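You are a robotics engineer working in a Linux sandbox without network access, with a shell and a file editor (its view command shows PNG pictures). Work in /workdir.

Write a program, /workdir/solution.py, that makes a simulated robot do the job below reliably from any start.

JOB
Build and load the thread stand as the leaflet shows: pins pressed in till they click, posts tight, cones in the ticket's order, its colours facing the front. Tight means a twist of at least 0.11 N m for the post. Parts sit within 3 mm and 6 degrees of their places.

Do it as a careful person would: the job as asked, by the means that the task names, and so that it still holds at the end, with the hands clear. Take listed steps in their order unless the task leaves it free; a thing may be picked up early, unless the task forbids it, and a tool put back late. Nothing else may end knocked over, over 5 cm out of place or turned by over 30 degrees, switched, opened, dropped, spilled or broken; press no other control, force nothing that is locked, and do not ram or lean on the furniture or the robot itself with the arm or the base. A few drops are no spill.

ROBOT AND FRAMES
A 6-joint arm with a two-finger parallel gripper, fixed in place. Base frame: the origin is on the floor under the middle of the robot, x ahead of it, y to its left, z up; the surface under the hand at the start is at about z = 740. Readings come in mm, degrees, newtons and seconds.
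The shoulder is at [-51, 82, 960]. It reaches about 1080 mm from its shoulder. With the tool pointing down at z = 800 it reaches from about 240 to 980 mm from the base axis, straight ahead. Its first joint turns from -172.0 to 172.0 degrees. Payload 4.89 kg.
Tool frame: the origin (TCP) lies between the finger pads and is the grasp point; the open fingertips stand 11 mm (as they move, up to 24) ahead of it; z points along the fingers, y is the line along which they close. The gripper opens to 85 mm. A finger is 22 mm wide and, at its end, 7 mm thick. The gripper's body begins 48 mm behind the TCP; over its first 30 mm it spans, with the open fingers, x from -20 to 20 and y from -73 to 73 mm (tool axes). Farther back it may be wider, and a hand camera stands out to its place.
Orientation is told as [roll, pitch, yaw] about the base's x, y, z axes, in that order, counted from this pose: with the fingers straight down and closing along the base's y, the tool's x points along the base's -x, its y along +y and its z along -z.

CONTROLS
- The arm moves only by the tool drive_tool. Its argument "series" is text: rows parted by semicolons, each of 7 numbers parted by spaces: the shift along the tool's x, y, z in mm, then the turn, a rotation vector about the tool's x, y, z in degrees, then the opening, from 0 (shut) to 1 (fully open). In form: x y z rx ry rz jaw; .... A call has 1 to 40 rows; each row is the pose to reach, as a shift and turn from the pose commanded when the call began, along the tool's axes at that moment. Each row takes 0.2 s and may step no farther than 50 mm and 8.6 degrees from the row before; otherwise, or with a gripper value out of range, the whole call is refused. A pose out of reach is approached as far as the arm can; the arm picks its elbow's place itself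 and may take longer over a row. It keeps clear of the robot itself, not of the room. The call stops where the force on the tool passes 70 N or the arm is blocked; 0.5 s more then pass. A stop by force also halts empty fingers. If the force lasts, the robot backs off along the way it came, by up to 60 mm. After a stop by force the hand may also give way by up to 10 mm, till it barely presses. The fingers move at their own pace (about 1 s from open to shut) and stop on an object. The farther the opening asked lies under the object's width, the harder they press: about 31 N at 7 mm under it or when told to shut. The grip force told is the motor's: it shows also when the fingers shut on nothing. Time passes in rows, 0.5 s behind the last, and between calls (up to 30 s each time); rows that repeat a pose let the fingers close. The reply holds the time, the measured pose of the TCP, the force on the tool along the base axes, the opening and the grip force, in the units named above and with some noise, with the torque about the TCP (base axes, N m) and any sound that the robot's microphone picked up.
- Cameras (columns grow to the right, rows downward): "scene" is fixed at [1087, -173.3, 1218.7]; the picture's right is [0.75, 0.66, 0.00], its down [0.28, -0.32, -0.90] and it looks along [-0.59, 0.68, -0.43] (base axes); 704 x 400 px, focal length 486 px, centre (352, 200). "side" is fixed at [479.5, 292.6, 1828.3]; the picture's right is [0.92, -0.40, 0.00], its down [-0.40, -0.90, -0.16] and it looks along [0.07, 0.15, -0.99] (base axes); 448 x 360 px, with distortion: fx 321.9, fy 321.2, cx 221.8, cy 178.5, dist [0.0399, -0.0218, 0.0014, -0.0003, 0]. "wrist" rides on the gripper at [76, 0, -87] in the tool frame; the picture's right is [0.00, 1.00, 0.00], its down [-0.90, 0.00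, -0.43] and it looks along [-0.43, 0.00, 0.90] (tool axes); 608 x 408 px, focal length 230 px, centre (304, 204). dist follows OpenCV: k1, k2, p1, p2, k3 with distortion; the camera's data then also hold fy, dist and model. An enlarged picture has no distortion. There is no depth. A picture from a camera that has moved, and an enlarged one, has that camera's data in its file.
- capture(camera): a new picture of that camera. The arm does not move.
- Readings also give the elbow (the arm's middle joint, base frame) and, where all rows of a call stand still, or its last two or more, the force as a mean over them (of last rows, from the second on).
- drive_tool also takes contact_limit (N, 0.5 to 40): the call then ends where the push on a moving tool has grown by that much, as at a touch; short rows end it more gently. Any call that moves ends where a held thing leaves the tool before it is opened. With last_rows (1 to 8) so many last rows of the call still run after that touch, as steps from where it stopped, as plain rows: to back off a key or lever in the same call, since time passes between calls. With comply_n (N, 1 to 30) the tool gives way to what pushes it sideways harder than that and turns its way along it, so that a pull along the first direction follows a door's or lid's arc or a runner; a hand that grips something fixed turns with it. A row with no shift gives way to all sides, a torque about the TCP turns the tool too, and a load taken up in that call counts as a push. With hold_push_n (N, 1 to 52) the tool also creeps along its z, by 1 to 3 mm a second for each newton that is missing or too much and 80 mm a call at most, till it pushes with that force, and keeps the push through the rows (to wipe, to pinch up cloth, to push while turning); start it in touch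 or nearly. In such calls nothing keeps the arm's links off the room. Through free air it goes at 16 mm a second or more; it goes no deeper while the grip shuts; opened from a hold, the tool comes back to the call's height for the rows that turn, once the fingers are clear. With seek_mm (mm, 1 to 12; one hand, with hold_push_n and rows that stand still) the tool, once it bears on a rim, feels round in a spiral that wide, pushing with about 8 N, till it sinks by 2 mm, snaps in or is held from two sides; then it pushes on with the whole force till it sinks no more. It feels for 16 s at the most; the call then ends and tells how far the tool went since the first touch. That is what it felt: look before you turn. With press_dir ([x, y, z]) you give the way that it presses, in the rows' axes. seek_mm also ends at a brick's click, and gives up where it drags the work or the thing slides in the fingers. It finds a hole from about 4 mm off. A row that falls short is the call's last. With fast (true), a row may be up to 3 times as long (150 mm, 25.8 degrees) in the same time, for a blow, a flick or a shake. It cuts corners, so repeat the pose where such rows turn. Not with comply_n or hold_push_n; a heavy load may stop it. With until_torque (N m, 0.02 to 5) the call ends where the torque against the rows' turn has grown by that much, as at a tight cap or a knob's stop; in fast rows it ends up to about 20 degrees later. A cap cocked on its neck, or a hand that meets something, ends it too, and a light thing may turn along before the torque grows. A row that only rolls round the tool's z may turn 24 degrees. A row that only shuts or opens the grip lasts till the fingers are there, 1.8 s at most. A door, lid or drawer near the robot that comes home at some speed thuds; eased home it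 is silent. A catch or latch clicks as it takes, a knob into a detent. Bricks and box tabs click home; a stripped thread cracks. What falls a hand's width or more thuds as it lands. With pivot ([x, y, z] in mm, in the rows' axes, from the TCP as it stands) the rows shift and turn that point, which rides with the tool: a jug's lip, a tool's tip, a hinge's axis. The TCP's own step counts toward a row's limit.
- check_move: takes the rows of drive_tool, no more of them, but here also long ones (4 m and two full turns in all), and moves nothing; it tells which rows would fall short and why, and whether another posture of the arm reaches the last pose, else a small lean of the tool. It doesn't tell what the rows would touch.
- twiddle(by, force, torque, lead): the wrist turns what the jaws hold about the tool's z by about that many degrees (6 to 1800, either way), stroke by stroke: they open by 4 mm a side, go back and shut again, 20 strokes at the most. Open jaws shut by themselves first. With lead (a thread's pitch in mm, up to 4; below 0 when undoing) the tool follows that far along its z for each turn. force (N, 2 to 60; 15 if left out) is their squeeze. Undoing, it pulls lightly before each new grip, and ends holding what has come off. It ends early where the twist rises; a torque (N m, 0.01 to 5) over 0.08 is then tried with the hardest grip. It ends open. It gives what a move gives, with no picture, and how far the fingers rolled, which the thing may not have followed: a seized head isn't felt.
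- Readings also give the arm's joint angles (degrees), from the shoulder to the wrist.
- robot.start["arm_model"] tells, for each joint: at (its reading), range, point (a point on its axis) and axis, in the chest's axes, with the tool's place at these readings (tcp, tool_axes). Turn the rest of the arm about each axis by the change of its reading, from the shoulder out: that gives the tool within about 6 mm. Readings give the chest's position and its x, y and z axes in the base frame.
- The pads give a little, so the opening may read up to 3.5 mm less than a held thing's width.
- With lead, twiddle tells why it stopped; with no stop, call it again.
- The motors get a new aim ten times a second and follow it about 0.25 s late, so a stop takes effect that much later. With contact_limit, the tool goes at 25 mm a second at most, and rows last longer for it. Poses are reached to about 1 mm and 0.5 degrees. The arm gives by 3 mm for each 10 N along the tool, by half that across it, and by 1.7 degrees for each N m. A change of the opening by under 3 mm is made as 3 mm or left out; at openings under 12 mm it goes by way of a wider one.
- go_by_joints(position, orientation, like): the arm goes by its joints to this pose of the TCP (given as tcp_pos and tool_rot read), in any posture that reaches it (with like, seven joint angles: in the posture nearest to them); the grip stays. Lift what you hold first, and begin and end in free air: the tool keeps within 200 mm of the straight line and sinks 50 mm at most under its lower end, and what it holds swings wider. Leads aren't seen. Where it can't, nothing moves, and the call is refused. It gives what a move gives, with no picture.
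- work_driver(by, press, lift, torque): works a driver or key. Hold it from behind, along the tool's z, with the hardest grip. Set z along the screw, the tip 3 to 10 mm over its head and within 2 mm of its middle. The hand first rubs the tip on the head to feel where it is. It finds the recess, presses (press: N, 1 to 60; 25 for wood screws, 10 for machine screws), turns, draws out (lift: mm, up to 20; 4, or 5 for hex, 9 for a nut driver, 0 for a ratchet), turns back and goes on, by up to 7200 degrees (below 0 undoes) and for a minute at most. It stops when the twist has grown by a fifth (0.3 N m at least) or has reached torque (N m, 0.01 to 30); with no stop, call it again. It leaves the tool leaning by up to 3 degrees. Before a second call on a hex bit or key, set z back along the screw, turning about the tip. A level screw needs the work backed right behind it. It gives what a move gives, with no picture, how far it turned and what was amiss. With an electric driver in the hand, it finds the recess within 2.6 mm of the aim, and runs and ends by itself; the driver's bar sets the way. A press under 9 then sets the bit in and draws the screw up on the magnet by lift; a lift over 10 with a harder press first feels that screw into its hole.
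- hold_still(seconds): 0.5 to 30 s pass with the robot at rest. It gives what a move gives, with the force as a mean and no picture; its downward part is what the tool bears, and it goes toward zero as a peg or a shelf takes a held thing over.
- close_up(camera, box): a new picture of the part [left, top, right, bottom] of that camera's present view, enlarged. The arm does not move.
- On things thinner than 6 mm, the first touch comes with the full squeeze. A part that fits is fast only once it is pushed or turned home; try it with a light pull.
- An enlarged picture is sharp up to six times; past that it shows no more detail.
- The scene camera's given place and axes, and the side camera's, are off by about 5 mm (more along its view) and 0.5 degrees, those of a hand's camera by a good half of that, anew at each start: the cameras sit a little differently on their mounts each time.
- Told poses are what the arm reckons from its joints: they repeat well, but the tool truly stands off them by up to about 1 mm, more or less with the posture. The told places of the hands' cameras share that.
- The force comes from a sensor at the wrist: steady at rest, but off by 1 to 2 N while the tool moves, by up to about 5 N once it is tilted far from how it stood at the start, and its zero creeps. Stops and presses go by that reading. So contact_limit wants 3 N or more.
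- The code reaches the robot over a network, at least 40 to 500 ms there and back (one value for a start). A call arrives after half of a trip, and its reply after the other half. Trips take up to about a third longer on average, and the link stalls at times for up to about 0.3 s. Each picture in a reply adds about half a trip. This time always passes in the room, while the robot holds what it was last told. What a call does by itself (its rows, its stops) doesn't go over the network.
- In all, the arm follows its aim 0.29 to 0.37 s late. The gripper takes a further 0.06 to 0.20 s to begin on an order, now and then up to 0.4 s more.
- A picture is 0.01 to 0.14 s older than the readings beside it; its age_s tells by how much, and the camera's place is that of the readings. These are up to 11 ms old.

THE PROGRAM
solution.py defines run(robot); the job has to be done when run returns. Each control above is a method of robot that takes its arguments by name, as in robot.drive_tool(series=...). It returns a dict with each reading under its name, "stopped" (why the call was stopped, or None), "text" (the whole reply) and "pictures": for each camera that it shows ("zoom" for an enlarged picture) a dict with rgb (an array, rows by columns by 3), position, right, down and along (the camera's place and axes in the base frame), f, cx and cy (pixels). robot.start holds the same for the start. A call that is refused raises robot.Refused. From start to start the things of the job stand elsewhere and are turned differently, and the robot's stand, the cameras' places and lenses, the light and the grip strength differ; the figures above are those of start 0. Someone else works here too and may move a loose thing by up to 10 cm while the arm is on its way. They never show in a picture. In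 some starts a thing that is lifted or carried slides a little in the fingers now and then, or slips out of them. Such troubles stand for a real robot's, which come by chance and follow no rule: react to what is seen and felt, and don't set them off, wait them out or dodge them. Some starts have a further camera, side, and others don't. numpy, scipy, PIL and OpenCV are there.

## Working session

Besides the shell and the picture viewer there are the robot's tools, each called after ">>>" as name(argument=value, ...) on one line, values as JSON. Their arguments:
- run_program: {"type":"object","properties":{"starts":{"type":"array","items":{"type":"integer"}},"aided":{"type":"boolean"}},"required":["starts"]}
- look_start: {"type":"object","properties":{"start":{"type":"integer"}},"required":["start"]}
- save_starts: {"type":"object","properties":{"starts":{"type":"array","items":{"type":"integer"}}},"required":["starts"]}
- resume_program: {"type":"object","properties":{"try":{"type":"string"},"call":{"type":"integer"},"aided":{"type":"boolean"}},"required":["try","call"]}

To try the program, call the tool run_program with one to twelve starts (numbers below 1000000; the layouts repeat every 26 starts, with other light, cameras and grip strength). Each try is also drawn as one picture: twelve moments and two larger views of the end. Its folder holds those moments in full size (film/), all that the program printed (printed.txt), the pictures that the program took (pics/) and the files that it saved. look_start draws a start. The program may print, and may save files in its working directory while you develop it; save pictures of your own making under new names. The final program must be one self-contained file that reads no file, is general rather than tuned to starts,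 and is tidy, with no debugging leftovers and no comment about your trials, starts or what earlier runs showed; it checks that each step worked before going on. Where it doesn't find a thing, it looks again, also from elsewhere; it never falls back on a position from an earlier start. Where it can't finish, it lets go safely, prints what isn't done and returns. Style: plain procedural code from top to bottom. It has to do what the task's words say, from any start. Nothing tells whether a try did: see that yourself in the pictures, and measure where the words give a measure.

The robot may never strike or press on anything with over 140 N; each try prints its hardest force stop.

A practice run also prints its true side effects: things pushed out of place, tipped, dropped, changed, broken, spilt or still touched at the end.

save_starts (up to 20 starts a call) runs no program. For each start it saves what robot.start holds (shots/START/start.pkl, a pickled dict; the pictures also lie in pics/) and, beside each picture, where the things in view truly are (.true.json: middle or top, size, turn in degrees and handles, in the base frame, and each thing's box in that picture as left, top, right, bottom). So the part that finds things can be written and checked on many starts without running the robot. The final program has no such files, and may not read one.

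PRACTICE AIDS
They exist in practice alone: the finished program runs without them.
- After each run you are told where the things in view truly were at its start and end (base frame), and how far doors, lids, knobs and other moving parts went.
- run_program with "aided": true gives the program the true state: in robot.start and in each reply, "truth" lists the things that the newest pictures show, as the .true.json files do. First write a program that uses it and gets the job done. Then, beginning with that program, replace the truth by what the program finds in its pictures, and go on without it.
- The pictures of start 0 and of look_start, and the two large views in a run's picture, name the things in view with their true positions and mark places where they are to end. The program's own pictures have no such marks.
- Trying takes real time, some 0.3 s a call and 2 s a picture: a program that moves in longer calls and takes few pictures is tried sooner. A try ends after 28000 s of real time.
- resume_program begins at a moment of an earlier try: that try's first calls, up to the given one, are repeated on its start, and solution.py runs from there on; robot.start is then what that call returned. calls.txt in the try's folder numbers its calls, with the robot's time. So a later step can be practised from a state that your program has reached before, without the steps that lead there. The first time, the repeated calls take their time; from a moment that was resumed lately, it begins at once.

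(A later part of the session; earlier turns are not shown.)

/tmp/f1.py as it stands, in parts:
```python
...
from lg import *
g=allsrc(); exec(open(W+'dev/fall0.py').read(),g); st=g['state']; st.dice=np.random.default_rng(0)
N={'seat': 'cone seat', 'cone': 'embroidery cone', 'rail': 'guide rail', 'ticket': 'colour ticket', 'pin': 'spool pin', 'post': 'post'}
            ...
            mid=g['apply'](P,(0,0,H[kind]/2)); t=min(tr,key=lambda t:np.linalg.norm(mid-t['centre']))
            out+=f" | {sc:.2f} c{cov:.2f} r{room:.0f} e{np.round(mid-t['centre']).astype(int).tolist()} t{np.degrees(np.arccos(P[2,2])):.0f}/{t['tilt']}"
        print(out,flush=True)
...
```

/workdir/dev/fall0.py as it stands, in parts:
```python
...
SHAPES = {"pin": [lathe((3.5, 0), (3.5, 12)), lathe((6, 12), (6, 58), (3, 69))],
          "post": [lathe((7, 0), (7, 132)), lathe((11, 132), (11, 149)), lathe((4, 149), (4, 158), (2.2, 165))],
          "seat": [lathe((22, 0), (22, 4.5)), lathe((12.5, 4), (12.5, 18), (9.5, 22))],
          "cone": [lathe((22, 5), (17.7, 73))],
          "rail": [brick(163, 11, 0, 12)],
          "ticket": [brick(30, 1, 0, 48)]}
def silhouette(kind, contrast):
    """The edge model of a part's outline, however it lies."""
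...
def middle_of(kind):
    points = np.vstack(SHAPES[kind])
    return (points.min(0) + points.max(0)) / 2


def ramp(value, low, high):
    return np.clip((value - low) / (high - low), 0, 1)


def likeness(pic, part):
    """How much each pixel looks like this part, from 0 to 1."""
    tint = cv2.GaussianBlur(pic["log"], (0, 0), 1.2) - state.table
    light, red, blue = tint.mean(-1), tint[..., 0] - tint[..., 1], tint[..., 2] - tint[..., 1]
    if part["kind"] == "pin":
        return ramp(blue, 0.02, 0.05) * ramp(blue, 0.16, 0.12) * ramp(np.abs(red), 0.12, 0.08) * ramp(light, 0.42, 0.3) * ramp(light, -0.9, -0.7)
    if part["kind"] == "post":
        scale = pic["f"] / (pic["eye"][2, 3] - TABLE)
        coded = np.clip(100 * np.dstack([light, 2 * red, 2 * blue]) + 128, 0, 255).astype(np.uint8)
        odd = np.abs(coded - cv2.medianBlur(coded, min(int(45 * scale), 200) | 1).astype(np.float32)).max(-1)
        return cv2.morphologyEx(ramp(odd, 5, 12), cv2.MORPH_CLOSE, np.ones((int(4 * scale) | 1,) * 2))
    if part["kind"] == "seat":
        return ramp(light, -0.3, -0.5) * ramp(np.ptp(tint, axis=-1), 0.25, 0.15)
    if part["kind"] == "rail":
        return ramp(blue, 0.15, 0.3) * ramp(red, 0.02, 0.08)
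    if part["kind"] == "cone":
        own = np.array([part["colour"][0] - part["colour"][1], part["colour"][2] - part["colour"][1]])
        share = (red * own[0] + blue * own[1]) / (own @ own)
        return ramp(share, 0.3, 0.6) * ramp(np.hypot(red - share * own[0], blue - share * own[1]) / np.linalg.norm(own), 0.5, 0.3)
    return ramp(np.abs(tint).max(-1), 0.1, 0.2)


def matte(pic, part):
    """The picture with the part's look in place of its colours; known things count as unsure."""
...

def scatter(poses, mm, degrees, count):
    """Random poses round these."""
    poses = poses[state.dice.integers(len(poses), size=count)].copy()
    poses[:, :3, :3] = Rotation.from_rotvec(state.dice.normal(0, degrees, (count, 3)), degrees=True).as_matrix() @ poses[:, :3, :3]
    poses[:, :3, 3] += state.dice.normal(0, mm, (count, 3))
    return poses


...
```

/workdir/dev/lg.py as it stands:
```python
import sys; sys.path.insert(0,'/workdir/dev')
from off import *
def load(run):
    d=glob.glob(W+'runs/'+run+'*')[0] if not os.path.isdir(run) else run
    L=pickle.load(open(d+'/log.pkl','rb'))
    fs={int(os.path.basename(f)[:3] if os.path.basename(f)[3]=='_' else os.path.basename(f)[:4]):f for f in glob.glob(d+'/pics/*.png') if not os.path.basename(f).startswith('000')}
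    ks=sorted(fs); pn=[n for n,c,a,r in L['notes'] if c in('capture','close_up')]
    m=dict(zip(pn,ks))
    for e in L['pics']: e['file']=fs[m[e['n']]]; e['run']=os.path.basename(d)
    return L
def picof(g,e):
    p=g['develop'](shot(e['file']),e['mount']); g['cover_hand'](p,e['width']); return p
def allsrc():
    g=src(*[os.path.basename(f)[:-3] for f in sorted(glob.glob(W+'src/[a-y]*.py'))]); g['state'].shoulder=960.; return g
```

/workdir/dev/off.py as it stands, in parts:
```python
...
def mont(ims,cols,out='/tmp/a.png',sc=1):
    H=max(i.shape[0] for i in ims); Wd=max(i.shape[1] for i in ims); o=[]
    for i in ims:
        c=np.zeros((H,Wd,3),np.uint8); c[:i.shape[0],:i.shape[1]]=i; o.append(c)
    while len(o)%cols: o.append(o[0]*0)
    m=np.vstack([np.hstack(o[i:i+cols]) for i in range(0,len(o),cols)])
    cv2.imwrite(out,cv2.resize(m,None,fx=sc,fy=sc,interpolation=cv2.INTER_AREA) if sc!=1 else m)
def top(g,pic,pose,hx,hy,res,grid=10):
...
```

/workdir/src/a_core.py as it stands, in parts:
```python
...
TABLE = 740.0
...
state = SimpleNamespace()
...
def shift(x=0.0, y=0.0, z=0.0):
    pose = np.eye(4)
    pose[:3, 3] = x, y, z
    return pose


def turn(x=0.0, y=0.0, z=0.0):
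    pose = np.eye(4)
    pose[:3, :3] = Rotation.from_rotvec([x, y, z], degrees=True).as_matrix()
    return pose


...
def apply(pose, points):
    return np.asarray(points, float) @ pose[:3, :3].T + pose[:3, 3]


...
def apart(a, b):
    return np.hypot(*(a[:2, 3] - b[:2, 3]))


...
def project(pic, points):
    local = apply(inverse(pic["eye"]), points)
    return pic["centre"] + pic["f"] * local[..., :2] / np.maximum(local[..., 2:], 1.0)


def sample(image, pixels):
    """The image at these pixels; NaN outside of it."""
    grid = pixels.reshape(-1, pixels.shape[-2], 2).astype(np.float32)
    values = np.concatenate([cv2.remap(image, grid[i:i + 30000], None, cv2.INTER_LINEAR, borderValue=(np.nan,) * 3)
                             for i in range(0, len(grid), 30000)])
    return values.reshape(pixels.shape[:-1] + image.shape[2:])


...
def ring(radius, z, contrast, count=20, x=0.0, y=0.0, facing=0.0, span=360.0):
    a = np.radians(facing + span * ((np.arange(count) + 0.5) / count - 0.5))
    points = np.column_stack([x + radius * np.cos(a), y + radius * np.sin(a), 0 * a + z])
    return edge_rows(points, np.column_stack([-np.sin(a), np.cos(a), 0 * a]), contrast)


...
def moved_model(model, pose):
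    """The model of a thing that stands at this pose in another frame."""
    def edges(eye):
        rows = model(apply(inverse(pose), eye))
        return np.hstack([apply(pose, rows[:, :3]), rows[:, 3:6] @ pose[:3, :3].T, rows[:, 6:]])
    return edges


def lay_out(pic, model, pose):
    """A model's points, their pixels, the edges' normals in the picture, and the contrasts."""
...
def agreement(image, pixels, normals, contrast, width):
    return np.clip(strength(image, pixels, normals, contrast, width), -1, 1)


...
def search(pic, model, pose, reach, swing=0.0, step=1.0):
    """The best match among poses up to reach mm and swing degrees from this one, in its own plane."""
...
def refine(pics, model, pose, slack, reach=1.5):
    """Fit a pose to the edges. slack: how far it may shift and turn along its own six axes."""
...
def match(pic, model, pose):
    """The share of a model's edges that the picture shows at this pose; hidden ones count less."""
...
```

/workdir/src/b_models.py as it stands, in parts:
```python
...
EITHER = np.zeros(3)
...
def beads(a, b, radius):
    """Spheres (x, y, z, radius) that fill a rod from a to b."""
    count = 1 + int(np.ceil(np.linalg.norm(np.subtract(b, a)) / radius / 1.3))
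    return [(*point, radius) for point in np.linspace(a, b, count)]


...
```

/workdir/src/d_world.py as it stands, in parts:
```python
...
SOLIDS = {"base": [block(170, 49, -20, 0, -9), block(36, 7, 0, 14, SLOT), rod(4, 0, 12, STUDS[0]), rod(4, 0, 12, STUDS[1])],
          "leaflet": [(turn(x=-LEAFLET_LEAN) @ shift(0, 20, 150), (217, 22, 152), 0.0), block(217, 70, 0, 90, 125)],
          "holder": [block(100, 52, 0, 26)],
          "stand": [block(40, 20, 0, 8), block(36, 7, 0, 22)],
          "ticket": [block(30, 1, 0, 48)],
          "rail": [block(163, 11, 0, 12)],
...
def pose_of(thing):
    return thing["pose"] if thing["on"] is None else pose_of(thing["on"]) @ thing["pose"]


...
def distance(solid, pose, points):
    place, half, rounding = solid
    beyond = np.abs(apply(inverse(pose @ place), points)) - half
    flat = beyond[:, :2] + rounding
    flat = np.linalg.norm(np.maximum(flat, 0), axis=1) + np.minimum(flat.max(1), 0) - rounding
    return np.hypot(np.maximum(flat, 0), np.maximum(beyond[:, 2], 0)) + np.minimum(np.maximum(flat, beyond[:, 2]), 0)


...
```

View /tmp/b.png

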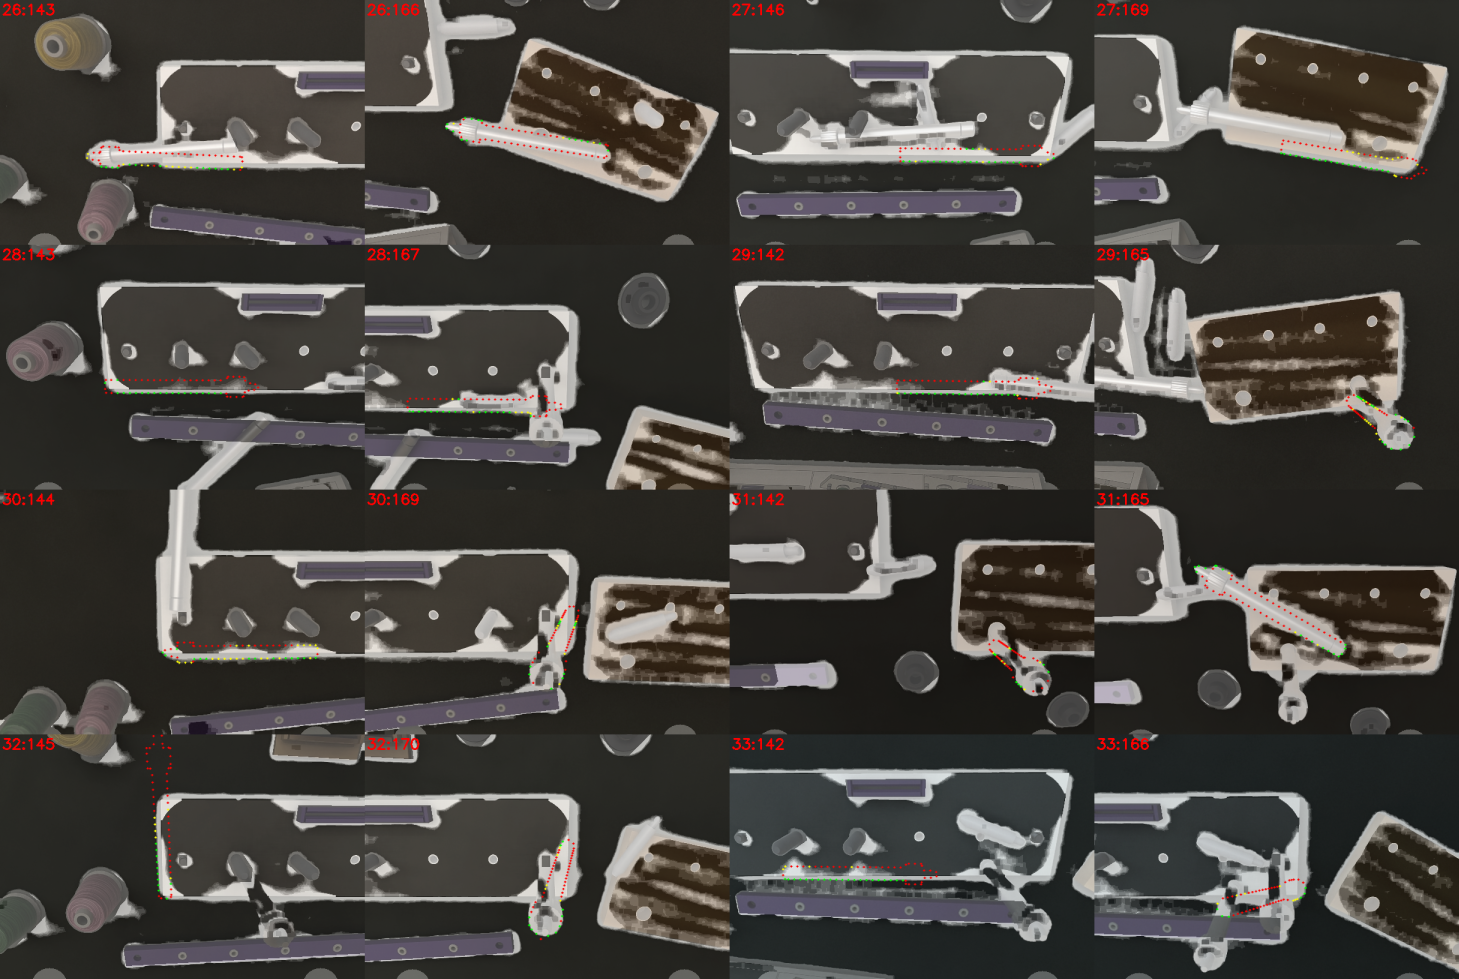

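```bash
cd /workdir && python3 - <<'E'
s=open('dev/fall0.py').read()
a=s.index('    if part["kind"] == "post":'); b=s.index('    if part["kind"] == "seat":')
s=s[:a]+'''    if part["kind"] == "post":
        streak = cv2.morphologyEx(light, cv2.MORPH_TOPHAT, disc(6.5 * scale_of(pic)))
        return cv2.dilate(ramp(streak, 0.2, 0.4), disc(4 * scale_of(pic)))
'''+s[b:]
s=s[:s.index('def scatter')]+'''
def scale_of(pic):
    return pic["f"] / (pic["eye"][2, 3] - TABLE) * 0.9


def disc(radius):
    return cv2.getStructuringElement(cv2.MORPH_ELLIPSE, (2 * int(radius) + 1,) * 2)


def blurred(pic, mm):
    return cv2.GaussianBlur(pic["matte"], (0, 0), mm * scale_of(pic))


def read(image, pixels):
    return np.nan_to_num(sample(image, pixels), nan=0.4)


def scatter(poses, mm, degrees, count):
    """Random poses round these."""
    poses = poses[np.arange(count) % len(poses)].copy()
    size = state.dice.random((count, 1)) ** 0.5
    size[0] = 0
    poses[:, :3, :3] = Rotation.from_rotvec(size * state.dice.normal(0, degrees, (count, 3)), degrees=True).as_matrix() @ poses[:, :3, :3]
    poses[:, :3, 3] += size * state.dice.normal(0, mm, (count, 3))
    return poses


def placed(poses, points):
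    return points @ poses[:, :3, :3].transpose(0, 2, 1) + poses[:, None, :3, 3]


def room_at(points):
    """How far these points are from the table and the known things."""
    flat = points.reshape(-1, 3)
    return np.min([flat[:, 2] - TABLE] + [distance(solid, pose_of(thing), flat) for thing in state.things for solid in SOLIDS[thing["kind"]]], axis=0).reshape(points.shape[:-1])


def body_points(kind):
    """Points spread through a part, about its middle."""
    points = []
    for piece in SHAPES[kind]:
        count = 4 + int(36 * np.ptp(piece, axis=0).max() / sum(np.ptp(other, axis=0).max() for other in SHAPES[kind]))
        a, b = (piece[state.dice.integers(len(piece), size=count)] for _ in range(2))
        share = state.dice.random((count, 1))
        points.append(0.9 * (a * share + b * (1 - share)) + 0.1 * piece.mean(0))
    return np.vstack(points) - middle_of(kind)


def rough_poses(pics, kind, around, reach):
    """Poses of the part's middle that cover most of its mattes."""
    ticks = np.arange(-reach, reach, 4.0)
    places = np.stack(np.meshgrid(around[0] + ticks, around[1] + ticks, np.arange(TABLE + 4, TABLE + 130, 4.0)), -1)
    scores = np.prod([read(blurred(pic, 2), project(pic, places)) + 0.1 for pic in pics], axis=0)
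    places = places.reshape(-1, 3)[np.argsort(-scores.ravel())[:8000]]
    places = places[room_at(places) > 1]
    body = body_points(kind)
    found = []
    while len(places) > 3 and len(found) < 6:
        near = np.linalg.norm(places - places[0], axis=1) < 15 + 0.5 * np.ptp(body, axis=0).max()
        poses, places = np.array([shift(*place) for place in places[near][:600]]), places[~near]
        for mm, degrees, count in ((3, 180, 12000), (8, 15, 4000), (5, 10, 3000), (3, 6, 2000), (2, 3, 2000)):
            poses = scatter(poses, mm, degrees, count)
            points = placed(poses, body)
            scores = 0
            for pic in pics:
                pixels = project(pic, points)
                spread = pixels - pixels.mean(1, keepdims=True)
                area = np.sqrt(np.linalg.det(spread.transpose(0, 2, 1) @ spread)) / scale_of(pic) ** 2
                scores = scores + area * (read(blurred(pic, 1.5), pixels).mean(1) - 0.45)
            scores -= 1e9 * (points[..., 2].min(1) < TABLE - 6)
            poses = poses[np.argsort(-scores)[:count // 100]]
        found.append((scores.max(), poses[0]))
    return [pose for _, pose in sorted(found, key=lambda option: -option[0])[:3]]


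def settle(pics, kind, pose, spreads):
    """Brings a pose of the part's middle to where its outline fits best and it rests on something."""
    to_foot = shift(*-middle_of(kind))
    model, spheres = moved_model(silhouette(kind, EITHER), to_foot), CORE[kind] - [*middle_of(kind), 0]
    for mm in spreads:
        poses = scatter(pose[None], mm, 60 * mm / np.abs(spheres[:, :3]).max(), 300)
        width, scores = np.clip(mm, 1.0, 3.0), 0
        for pic in pics:
            points, _, normals, contrast = lay_out(pic, model, pose)
            pixels, step = project(pic, placed(poses, points)), normals * scale_of(pic)
            soft, image = blurred(pic, width / 2), cv2.GaussianBlur(pic["log"], (0, 0), max(0.8, width / 4 * scale_of(pic)))
            scores = scores + (read(soft, pixels + (width + 1) * step) - read(soft, pixels - (width + 1) * step)
                               + 0.5 * agreement(image, pixels, step, contrast, width / 2)).mean(1) / len(pics)
        room = (room_at(placed(poses, spheres[:, :3])) - spheres[:, 3]).min(1)
        total = scores - (poses[:, 2, 2] < 0.98) * (0.03 * np.clip(-room, 0, 10) + GRAV * (poses[:, 2, 3] - pose[2, 3]))
        pose = poses[total.argmax()]
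    best = total.argmax()
    return scores[best] - 0.02 * (pose[2, 2] < 0.98) * min(abs(room[best]), 15), room[best], pose @ to_foot

GRAV = 0.006
CORE = {k: np.array(v) for k, v in {"pin": beads((0, 0, 16), (0, 0, 56), 6) + [(0, 0, 3.5, 3.5), (0, 0, 65, 3.5)],
        "post": beads((0, 0, 7), (0, 0, 132), 7) + [(0, 0, 138, 11), (0, 0, 143, 11), (0, 0, 162, 3)],
        "seat": [(*row[:3], 2.2) for row in ring(20, 2.2, EITHER, 16)] + [(*row[:3], 4) for row in ring(7.5, 18, EITHER, 8)],
        "cone": [(*row[:3], 3) for row in ring(20.5, 3, EITHER, 16)] + beads((0, 0, 24), (0, 0, 45), 20) + [(0, 0, 58, 18), (0, 0, 77, 8)] + [(*row[:3], 4) for row in ring(14, 69, EITHER, 12)],
        "rail": beads((-157, -5, 6), (157, -5, 6), 6)[::2] + beads((-157, 5, 6), (157, 5, 6), 6)[::2],
        "ticket": [(x, 0, z, 1) for x in np.linspace(-29, 29, 7) for z in np.linspace(1, 47, 6)]}.items()}


def find_anyhow(pics, part, around, reach=200):
    kind = part["kind"]
    mattes = [matte(pic, part) for pic in pics]
    for pic, m in zip(pics, mattes): pic["matte"] = m["log"][..., 0] / 0.3
    found = []
    for pose in rough_poses(pics, kind, around, reach):
        for flip in (turn(), turn(x=180)):
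            score, room, fine = settle(pics, kind, pose @ flip, (6, 5, 4, 3, 2, 2, 1.5, 1, 1, .7, .5))
            found.append((score, 0, room, fine))
    return sorted(found, key=lambda f: -f[0]), mattes
'''
open('dev/fall0.py','w').write(s)
E
sed -i 's/ c{cov:.2f}//' /tmp/f1.py; python3 /tmp/f1.py post | cut -c1-130 && cp /tmp/a.png /tmp/b.png && python3 /tmp/f1.py cone "(28,31,32,33)" | cut -c1-90;  python3 /tmp/f1.py pin | cut -c1-130
```

```text
26:143 3.4s | 0.66 r1 e[0, -1, 1] t104/104 | 0.63 r0 e[-2, 0, 2] t74/104 | 0.63 r0 e[-7, 3, 11] t67/104
26:166 3.1s | 0.72 r-0 e[0, -2, 0] t90/90 | 0.72 r-0 e[0, -2, 0] t90/90 | 0.62 r-0 e[-1, 0, 1] t87/90
27:146 3.2s | 0.62 r0 e[0, 1, -1] t93/94 | 0.52 r0 e[-3, -1, -1] t84/94 | 0.40 r0 e[24, -21, 39] t50/94
27:169 3.2s | 0.65 r0 e[0, 1, 0] t90/90 | 0.65 r0 e[0, 1, 0] t90/90 | 0.56 r0 e[-1, 2, 2] t87/90
28:143 3.2s | 0.76 r-0 e[0, 0, 1] t94/95 | 0.65 r-1 e[-2, -1, 2] t85/95 | 0.31 r-25 e[42, 6, -4] t96/95
28:167 3.0s | 0.44 r0 e[56, 42, -38] t34/0 | 0.34 r0 e[50, 45, -45] t138/0 | 0.15 r0 e[-148, -130, 13] t89/95
29:142 3.2s | 0.29 r0 e[-2, 3, 0] t89/89 | 0.28 r0 e[5, -6, 0] t87/89 | 0.28 r0 e[10, -17, 22] t108/89
29:165 3.1s | 0.37 r0 e[-1, 1, 2] t74/89 | 0.37 r0 e[-33, 16, 43] t33/89 | 0.33 r0 e[-3, 3, 2] t108/89
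30:144 3.2s | 0.73 r0 e[0, 0, 1] t100/100 | 0.59 r1 e[3, 3, 2] t80/100 | 0.36 r1 e[51, 41, 10] t85/100
30:169 3.1s | 0.14 r0 e[-57, 96, 7] t89/100 | 0.03 r0 e[58, 192, 20] t118/100 | 0.03 r0 e[59, 198, 25] t60/100
31:142 2.9s | 0.08 r0 e[253, -154, -29] t133/0 | 0.04 r1 e[230, -151, -34] t126/0 | 0.03 r0 e[26, 17, -35] t54/0
31:165 3.2s | 0.66 r-0 e[0, -1, 0] t90/90 | 0.66 r0 e[0, -1, 0] t90/90 | 0.55 r-0 e[0, 0, 1] t87/90
32:145 3.3s | 0.29 r-13 e[-89, -7, -30] t6/0 | 0.16 r0 e[-87, -3, -22] t161/0 | 0.02 r0 e[-92, 149, -48] t130/0
32:170 3.3s | 0.17 r0 e[-84, -19, -73] t88/0 | 0.11 r0 e[-111, 15, -55] t60/0 | 0.11 r0 e[-81, -27, -83] t81/0
33:142 3.3s | 0.04 r0 e[248, -156, -59] t120/0 | 0.02 r0 e[275, -145, -66] t67/0 | 0.02 r0 e[84, -101, -53] t70/0
33:166 3.3s | 0.13 r0 e[29, -160, -67] t84/0 | 0.10 r0 e[34, -151, -58] t100/0 | 0.05 r-1 e[42, -179, -94] t88/0
28:262 3.5s | 0.99 r1 e[1, 1, 0] t98/95 | 0.99 r1 e[0, 1, 0] t97/95 | 0.72 r-0 e[1, -7, 0]
28:286 3.4s | 1.09 r1 e[0, 1, 1] t0/0 | 1.08 r1 e[0, 1, 1] t0/0 | 0.61 r0 e[0, 1, -1] t170
28:309 3.3s | 1.16 r1 e[0, 0, 1] t0/0 | 1.15 r1 e[0, 0, 1] t0/0 | 0.65 r-0 e[0, 0, -1] t16
31:260 3.6s | 0.91 r-0 e[3, 4, 1] t86/85 | 0.69 r-0 e[2, 4, 10] t67/85 | 0.57 r0 e[-2, -1,
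31:284 3.4s | 0.60 r-13 e[-2, -2, 2] t82/87 | 0.60 r-13 e[-2, -2, 2] t82/87 | 0.30 r-14 e[
31:308 3.2s | 0.99 r1 e[0, 0, 1] t1/0 | 0.98 r1 e[0, 0, 0] t1/0 | 0.63 r0 e[0, -1, -1] t16
32:267 3.7s | 0.84 r-0 e[-4, -2, 1] t93/95 | 0.84 r0 e[-5, -3, 1] t94/95 | 0.83 r-0 e[-4, 
32:290 3.6s | 1.29 r1 e[-1, 0, 1] t1/0 | 1.29 r3 e[0, -1, 2] t1/0 | 1.29 r2 e[-1, 0, 1] t1
32:313 3.3s | 1.12 r2 e[0, -1, 1] t0/0 | 1.11 r2 e[0, -1, 2] t0/0 | 0.95 r7 e[0, -1, 7] t2
33:260 3.5s | 1.13 r0 e[0, 1, 0] t94/95 | 1.12 r-0 e[0, 1, 0] t94/95 | 1.11 r0 e[0, 1, 0] 
33:284 3.5s | 0.92 r-0 e[0, 1, 2] t106/101 | 0.92 r-0 e[0, 1, 1] t103/101 | 0.70 r1 e[-5, 
33:308 3.4s | 1.18 r-0 e[1, 0, 0] t2/0 | 1.16 r1 e[1, 1, 1] t0/0 | 0.66 r-0 e[3, -2, -1] t
26:95 3.0s | 0.77 r-11 e[0, 0, 1] t2/0 | 0.57 r-0 e[0, 0, 12] t180/0 | 0.15 r0 e[173, 134, -33] t69/0
26:119 3.0s | 1.02 r-0 e[-1, -2, 3] t82/90 | 1.02 r-0 e[-1, -2, 3] t81/90 | 0.95 r-0 e[-1, -2, 3] t99/90
27:98 2.9s | 1.07 r0 e[0, 0, 0] t90/90 | 0.96 r0 e[0, 0, 0] t90/90 | 0.45 r0 e[46, 74, -26] t65/1
27:122 2.9s | 0.81 r0 e[0, 0, 0] t91/90 | 0.81 r0 e[0, 0, 0] t90/90 | 0.74 r-0 e[0, 0, 0] t90/90
28:96 2.9s | 1.15 r0 e[1, -1, 0] t90/90 | 1.15 r0 e[1, -1, 0] t90/90 | 1.15 r-0 e[1, 0, 0] t90/90
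28:119 2.7s | 1.13 r0 e[1, -1, 0] t91/90 | 1.12 r0 e[1, -1, 0] t90/90 | 1.09 r0 e[0, -1, 1] t86/90
29:94 3.0s | 0.85 r-1 e[2, 0, -1] t90/90 | 0.79 r-0 e[2, -1, 0] t90/90 | 0.07 r0 e[36, 169, -29] t106/1
29:118 2.9s | 0.85 r-1 e[1, 0, -1] t90/90 | 0.84 r-0 e[2, -1, 0] t90/90 | 0.74 r0 e[2, -1, 0] t90/90
30:96 2.9s | 1.04 r-0 e[0, 0, 0] t90/90 | 0.94 r-0 e[0, 0, 0] t91/90 | 0.56 r-0 e[159, -38, -26] t90/90
30:120 2.9s | 0.99 r1 e[0, 0, 2] t1/1 | 0.98 r-0 e[0, 0, 1] t179/1 | 0.63 r-0 e[-1, 1, 0] t89/90
31:95 2.8s | 1.01 r-0 e[-1, -1, 0] t64/65 | 1.01 r-0 e[-1, -1, 0] t65/65 | 0.95 r-0 e[0, -2, 1] t118/65
31:118 2.9s | 1.13 r-0 e[1, -1, 0] t91/90 | 1.04 r-0 e[1, -1, 0] t90/90 | 1.03 r-0 e[0, -1, 0] t65/65
32:97 2.8s | 0.85 r0 e[0, -1, 0] t90/90 | 0.85 r0 e[0, -1, 0] t90/90 | 0.75 r-0 e[0, -1, 0] t90/90
32:121 2.8s | 0.78 r0 e[0, 0, 0] t89/90 | 0.77 r0 e[0, 0, 0] t89/90 | 0.70 r0 e[1, 0, 1] t92/90
33:95 2.8s | 1.10 r-0 e[0, 1, 1] t88/90 | 0.99 r-0 e[0, 1, 0] t90/90 | 0.76 r0 e[-2, 2, 13] t59/90
33:118 2.6s | 0.94 r-0 e[0, 1, 1] t85/90 | 0.94 r-0 e[0, 1, 2] t83/90 | 0.88 r-0 e[0, 0, 3] t97/90
```

```bash
cd /workdir && cat > /tmp/f2.py <<'E'
import sys,time; sys.path.insert(0,'/workdir/dev')
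from lg import *
g=allsrc(); exec(open(W+'dev/fall0.py').read(),g); st=g['state']; globals().update({k:v for k,v in g.items() if not k.startswith('__')})
def standing(pics,around):
    found=[]
    for pic in pics[:2]:
      for dx in (-80,0,80):
        for dy in (-80,0,80):
            pose,sc=search(pic,post_edges,shift(around[0]+dx,around[1]+dy,755),42,0,2.0)
            if sc<.3: continue
            eye=pic['eye'][:3,3]; top=apply(pose,(0,0,149))
            opts=[shift(*(eye+(top-eye)*(z+149-eye[2])/(top[2]-eye[2]))[:2],z) for z in (742,763)]
            for p in opts:
                p=refine(pics,post_edges,p,(5,5,5,0,0,0),3.0)
                found.append((np.mean([match(q,post_edges,p) for q in pics]),sc,p))
    return sorted(found,key=lambda f:-f[0])
for s in range(26,34):
    L=load(f'016_start{s}')
    es=[e for e in L['pics'] if e.get('tag')=='zoom' and e['kind']=='post']
    for i in range(0,len(es),3):
        e=es[i]; pics=[picof(g,x) for x in es[i:i+3]]
        t0=time.time(); found=standing(pics,e['where']); dt=time.time()-t0
        tr=[t for x in es[i:i+3] for t in x['truth'] if t['name']=='post']
        out=f"{s}:{e['n']} {dt:.1f}s {len(found)}"; seen=[]
        for sc,s0,P in found:
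            if any(apart(P,q)<8 for q in seen) or len(seen)>2: continue
            seen.append(P)
            mid=apply(P,(0,0,82.5)); t=min(tr,key=lambda t:np.linalg.norm(mid-t['centre']))
            out+=f" | {sc:.2f} {s0:.2f} e{np.round(mid-t['centre']).astype(int).tolist()} t{t['tilt']}"
        print(out,flush=True)
E
python3 /tmp/f2.py; cat > /tmp/f3.py <<'E'
import sys,time; sys.path.insert(0,'/workdir/dev')
from lg import *
g=allsrc(); globals().update({k:v for k,v in g.items() if not k.startswith('__')})
ims=[]
for run in ('015_start5','015_start6','015_start12'):
    L=load(run)
    for e in [e for e in L['pics'] if e.get('tag')=='held' and e['kind'] in('pin','post')][1::2][3:6]:
        ims.append(cv2.imread(e['file']))
mont(ims,3,sc=.7)
E
python3 /tmp/f3.py
```

```text
26:143 0.8s 28 | 0.39 0.82 e[-49, -104, 80] t104 | 0.38 0.81 e[-74, 39, 57] t104 | 0.38 0.59 e[-36, 37, 79] t104
26:166 0.8s 28 | 0.37 0.58 e[-63, -85, 51] t90 | 0.37 0.61 e[-58, 7, 52] t90 | 0.36 0.72 e[-47, -99, 53] t90
27:146 0.9s 34 | 0.45 0.87 e[-29, 25, 52] t94 | 0.43 0.44 e[29, -16, 48] t94 | 0.43 0.87 e[-39, 31, 69] t94
27:169 0.8s 32 | 0.40 0.94 e[-10, 9, 50] t90 | 0.39 0.69 e[-45, 26, 51] t90 | 0.37 0.94 e[-21, 18, 73] t90
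28:143 0.8s 30 | 0.35 0.82 e[-147, -118, 90] t95 | 0.35 0.70 e[-21, -204, 87] t95 | 0.33 0.73 e[-30, -163, 70] t95
28:167 0.8s 34 | 0.82 0.95 e[0, 1, 1] t0 | 0.47 0.95 e[8, 9, -23] t0 | 0.42 0.99 e[13, -10, -23] t0
29:142 0.8s 32 | 0.40 0.71 e[106, -96, 77] t89 | 0.40 0.73 e[52, -62, 58] t89 | 0.39 0.71 e[119, -103, 58] t89
29:165 0.8s 32 | 0.65 0.74 e[1, 0, 1] t0 | 0.39 0.36 e[13, -15, -2] t0 | 0.34 0.71 e[-41, 36, 57] t89
30:144 0.7s 28 | 0.31 0.89 e[25, 24, 63] t100 | 0.30 0.63 e[-26, 72, 83] t100 | 0.30 0.52 e[10, 101, 63] t100
30:169 0.8s 34 | 0.84 0.90 e[-1, 0, 0] t0 | 0.46 0.90 e[7, 8, -23] t0 | 0.42 0.90 e[15, -11, -25] t0
31:142 0.8s 32 | 0.63 0.86 e[0, 0, 1] t0 | 0.34 0.81 e[-8, -71, 21] t0 | 0.31 0.83 e[31, -3, -2] t0
31:165 0.8s 34 | 0.39 0.66 e[26, -54, 52] t90 | 0.39 0.89 e[-9, 4, -2] t0 | 0.35 0.89 e[-20, 9, 17] t0
32:145 0.9s 32 | 0.72 0.82 e[0, 0, 1] t0 | 0.46 0.82 e[2, 10, -16] t0 | 0.42 0.85 e[8, -5, -15] t0
32:170 0.8s 32 | 0.65 0.94 e[0, -1, -1] t0 | 0.41 0.94 e[13, -12, -23] t0 | 0.33 0.40 e[31, -23, -2] t0
33:142 0.8s 32 | 0.62 0.92 e[0, 0, 2] t0 | 0.40 0.62 e[13, -15, -19] t0 | 0.38 0.78 e[-1, 10, -17] t0
33:166 0.9s 34 | 0.80 0.85 e[0, 1, 0] t0 | 0.64 0.88 e[0, 0, 1] t0 | 0.55 0.91 e[14, -10, -23] t0
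```

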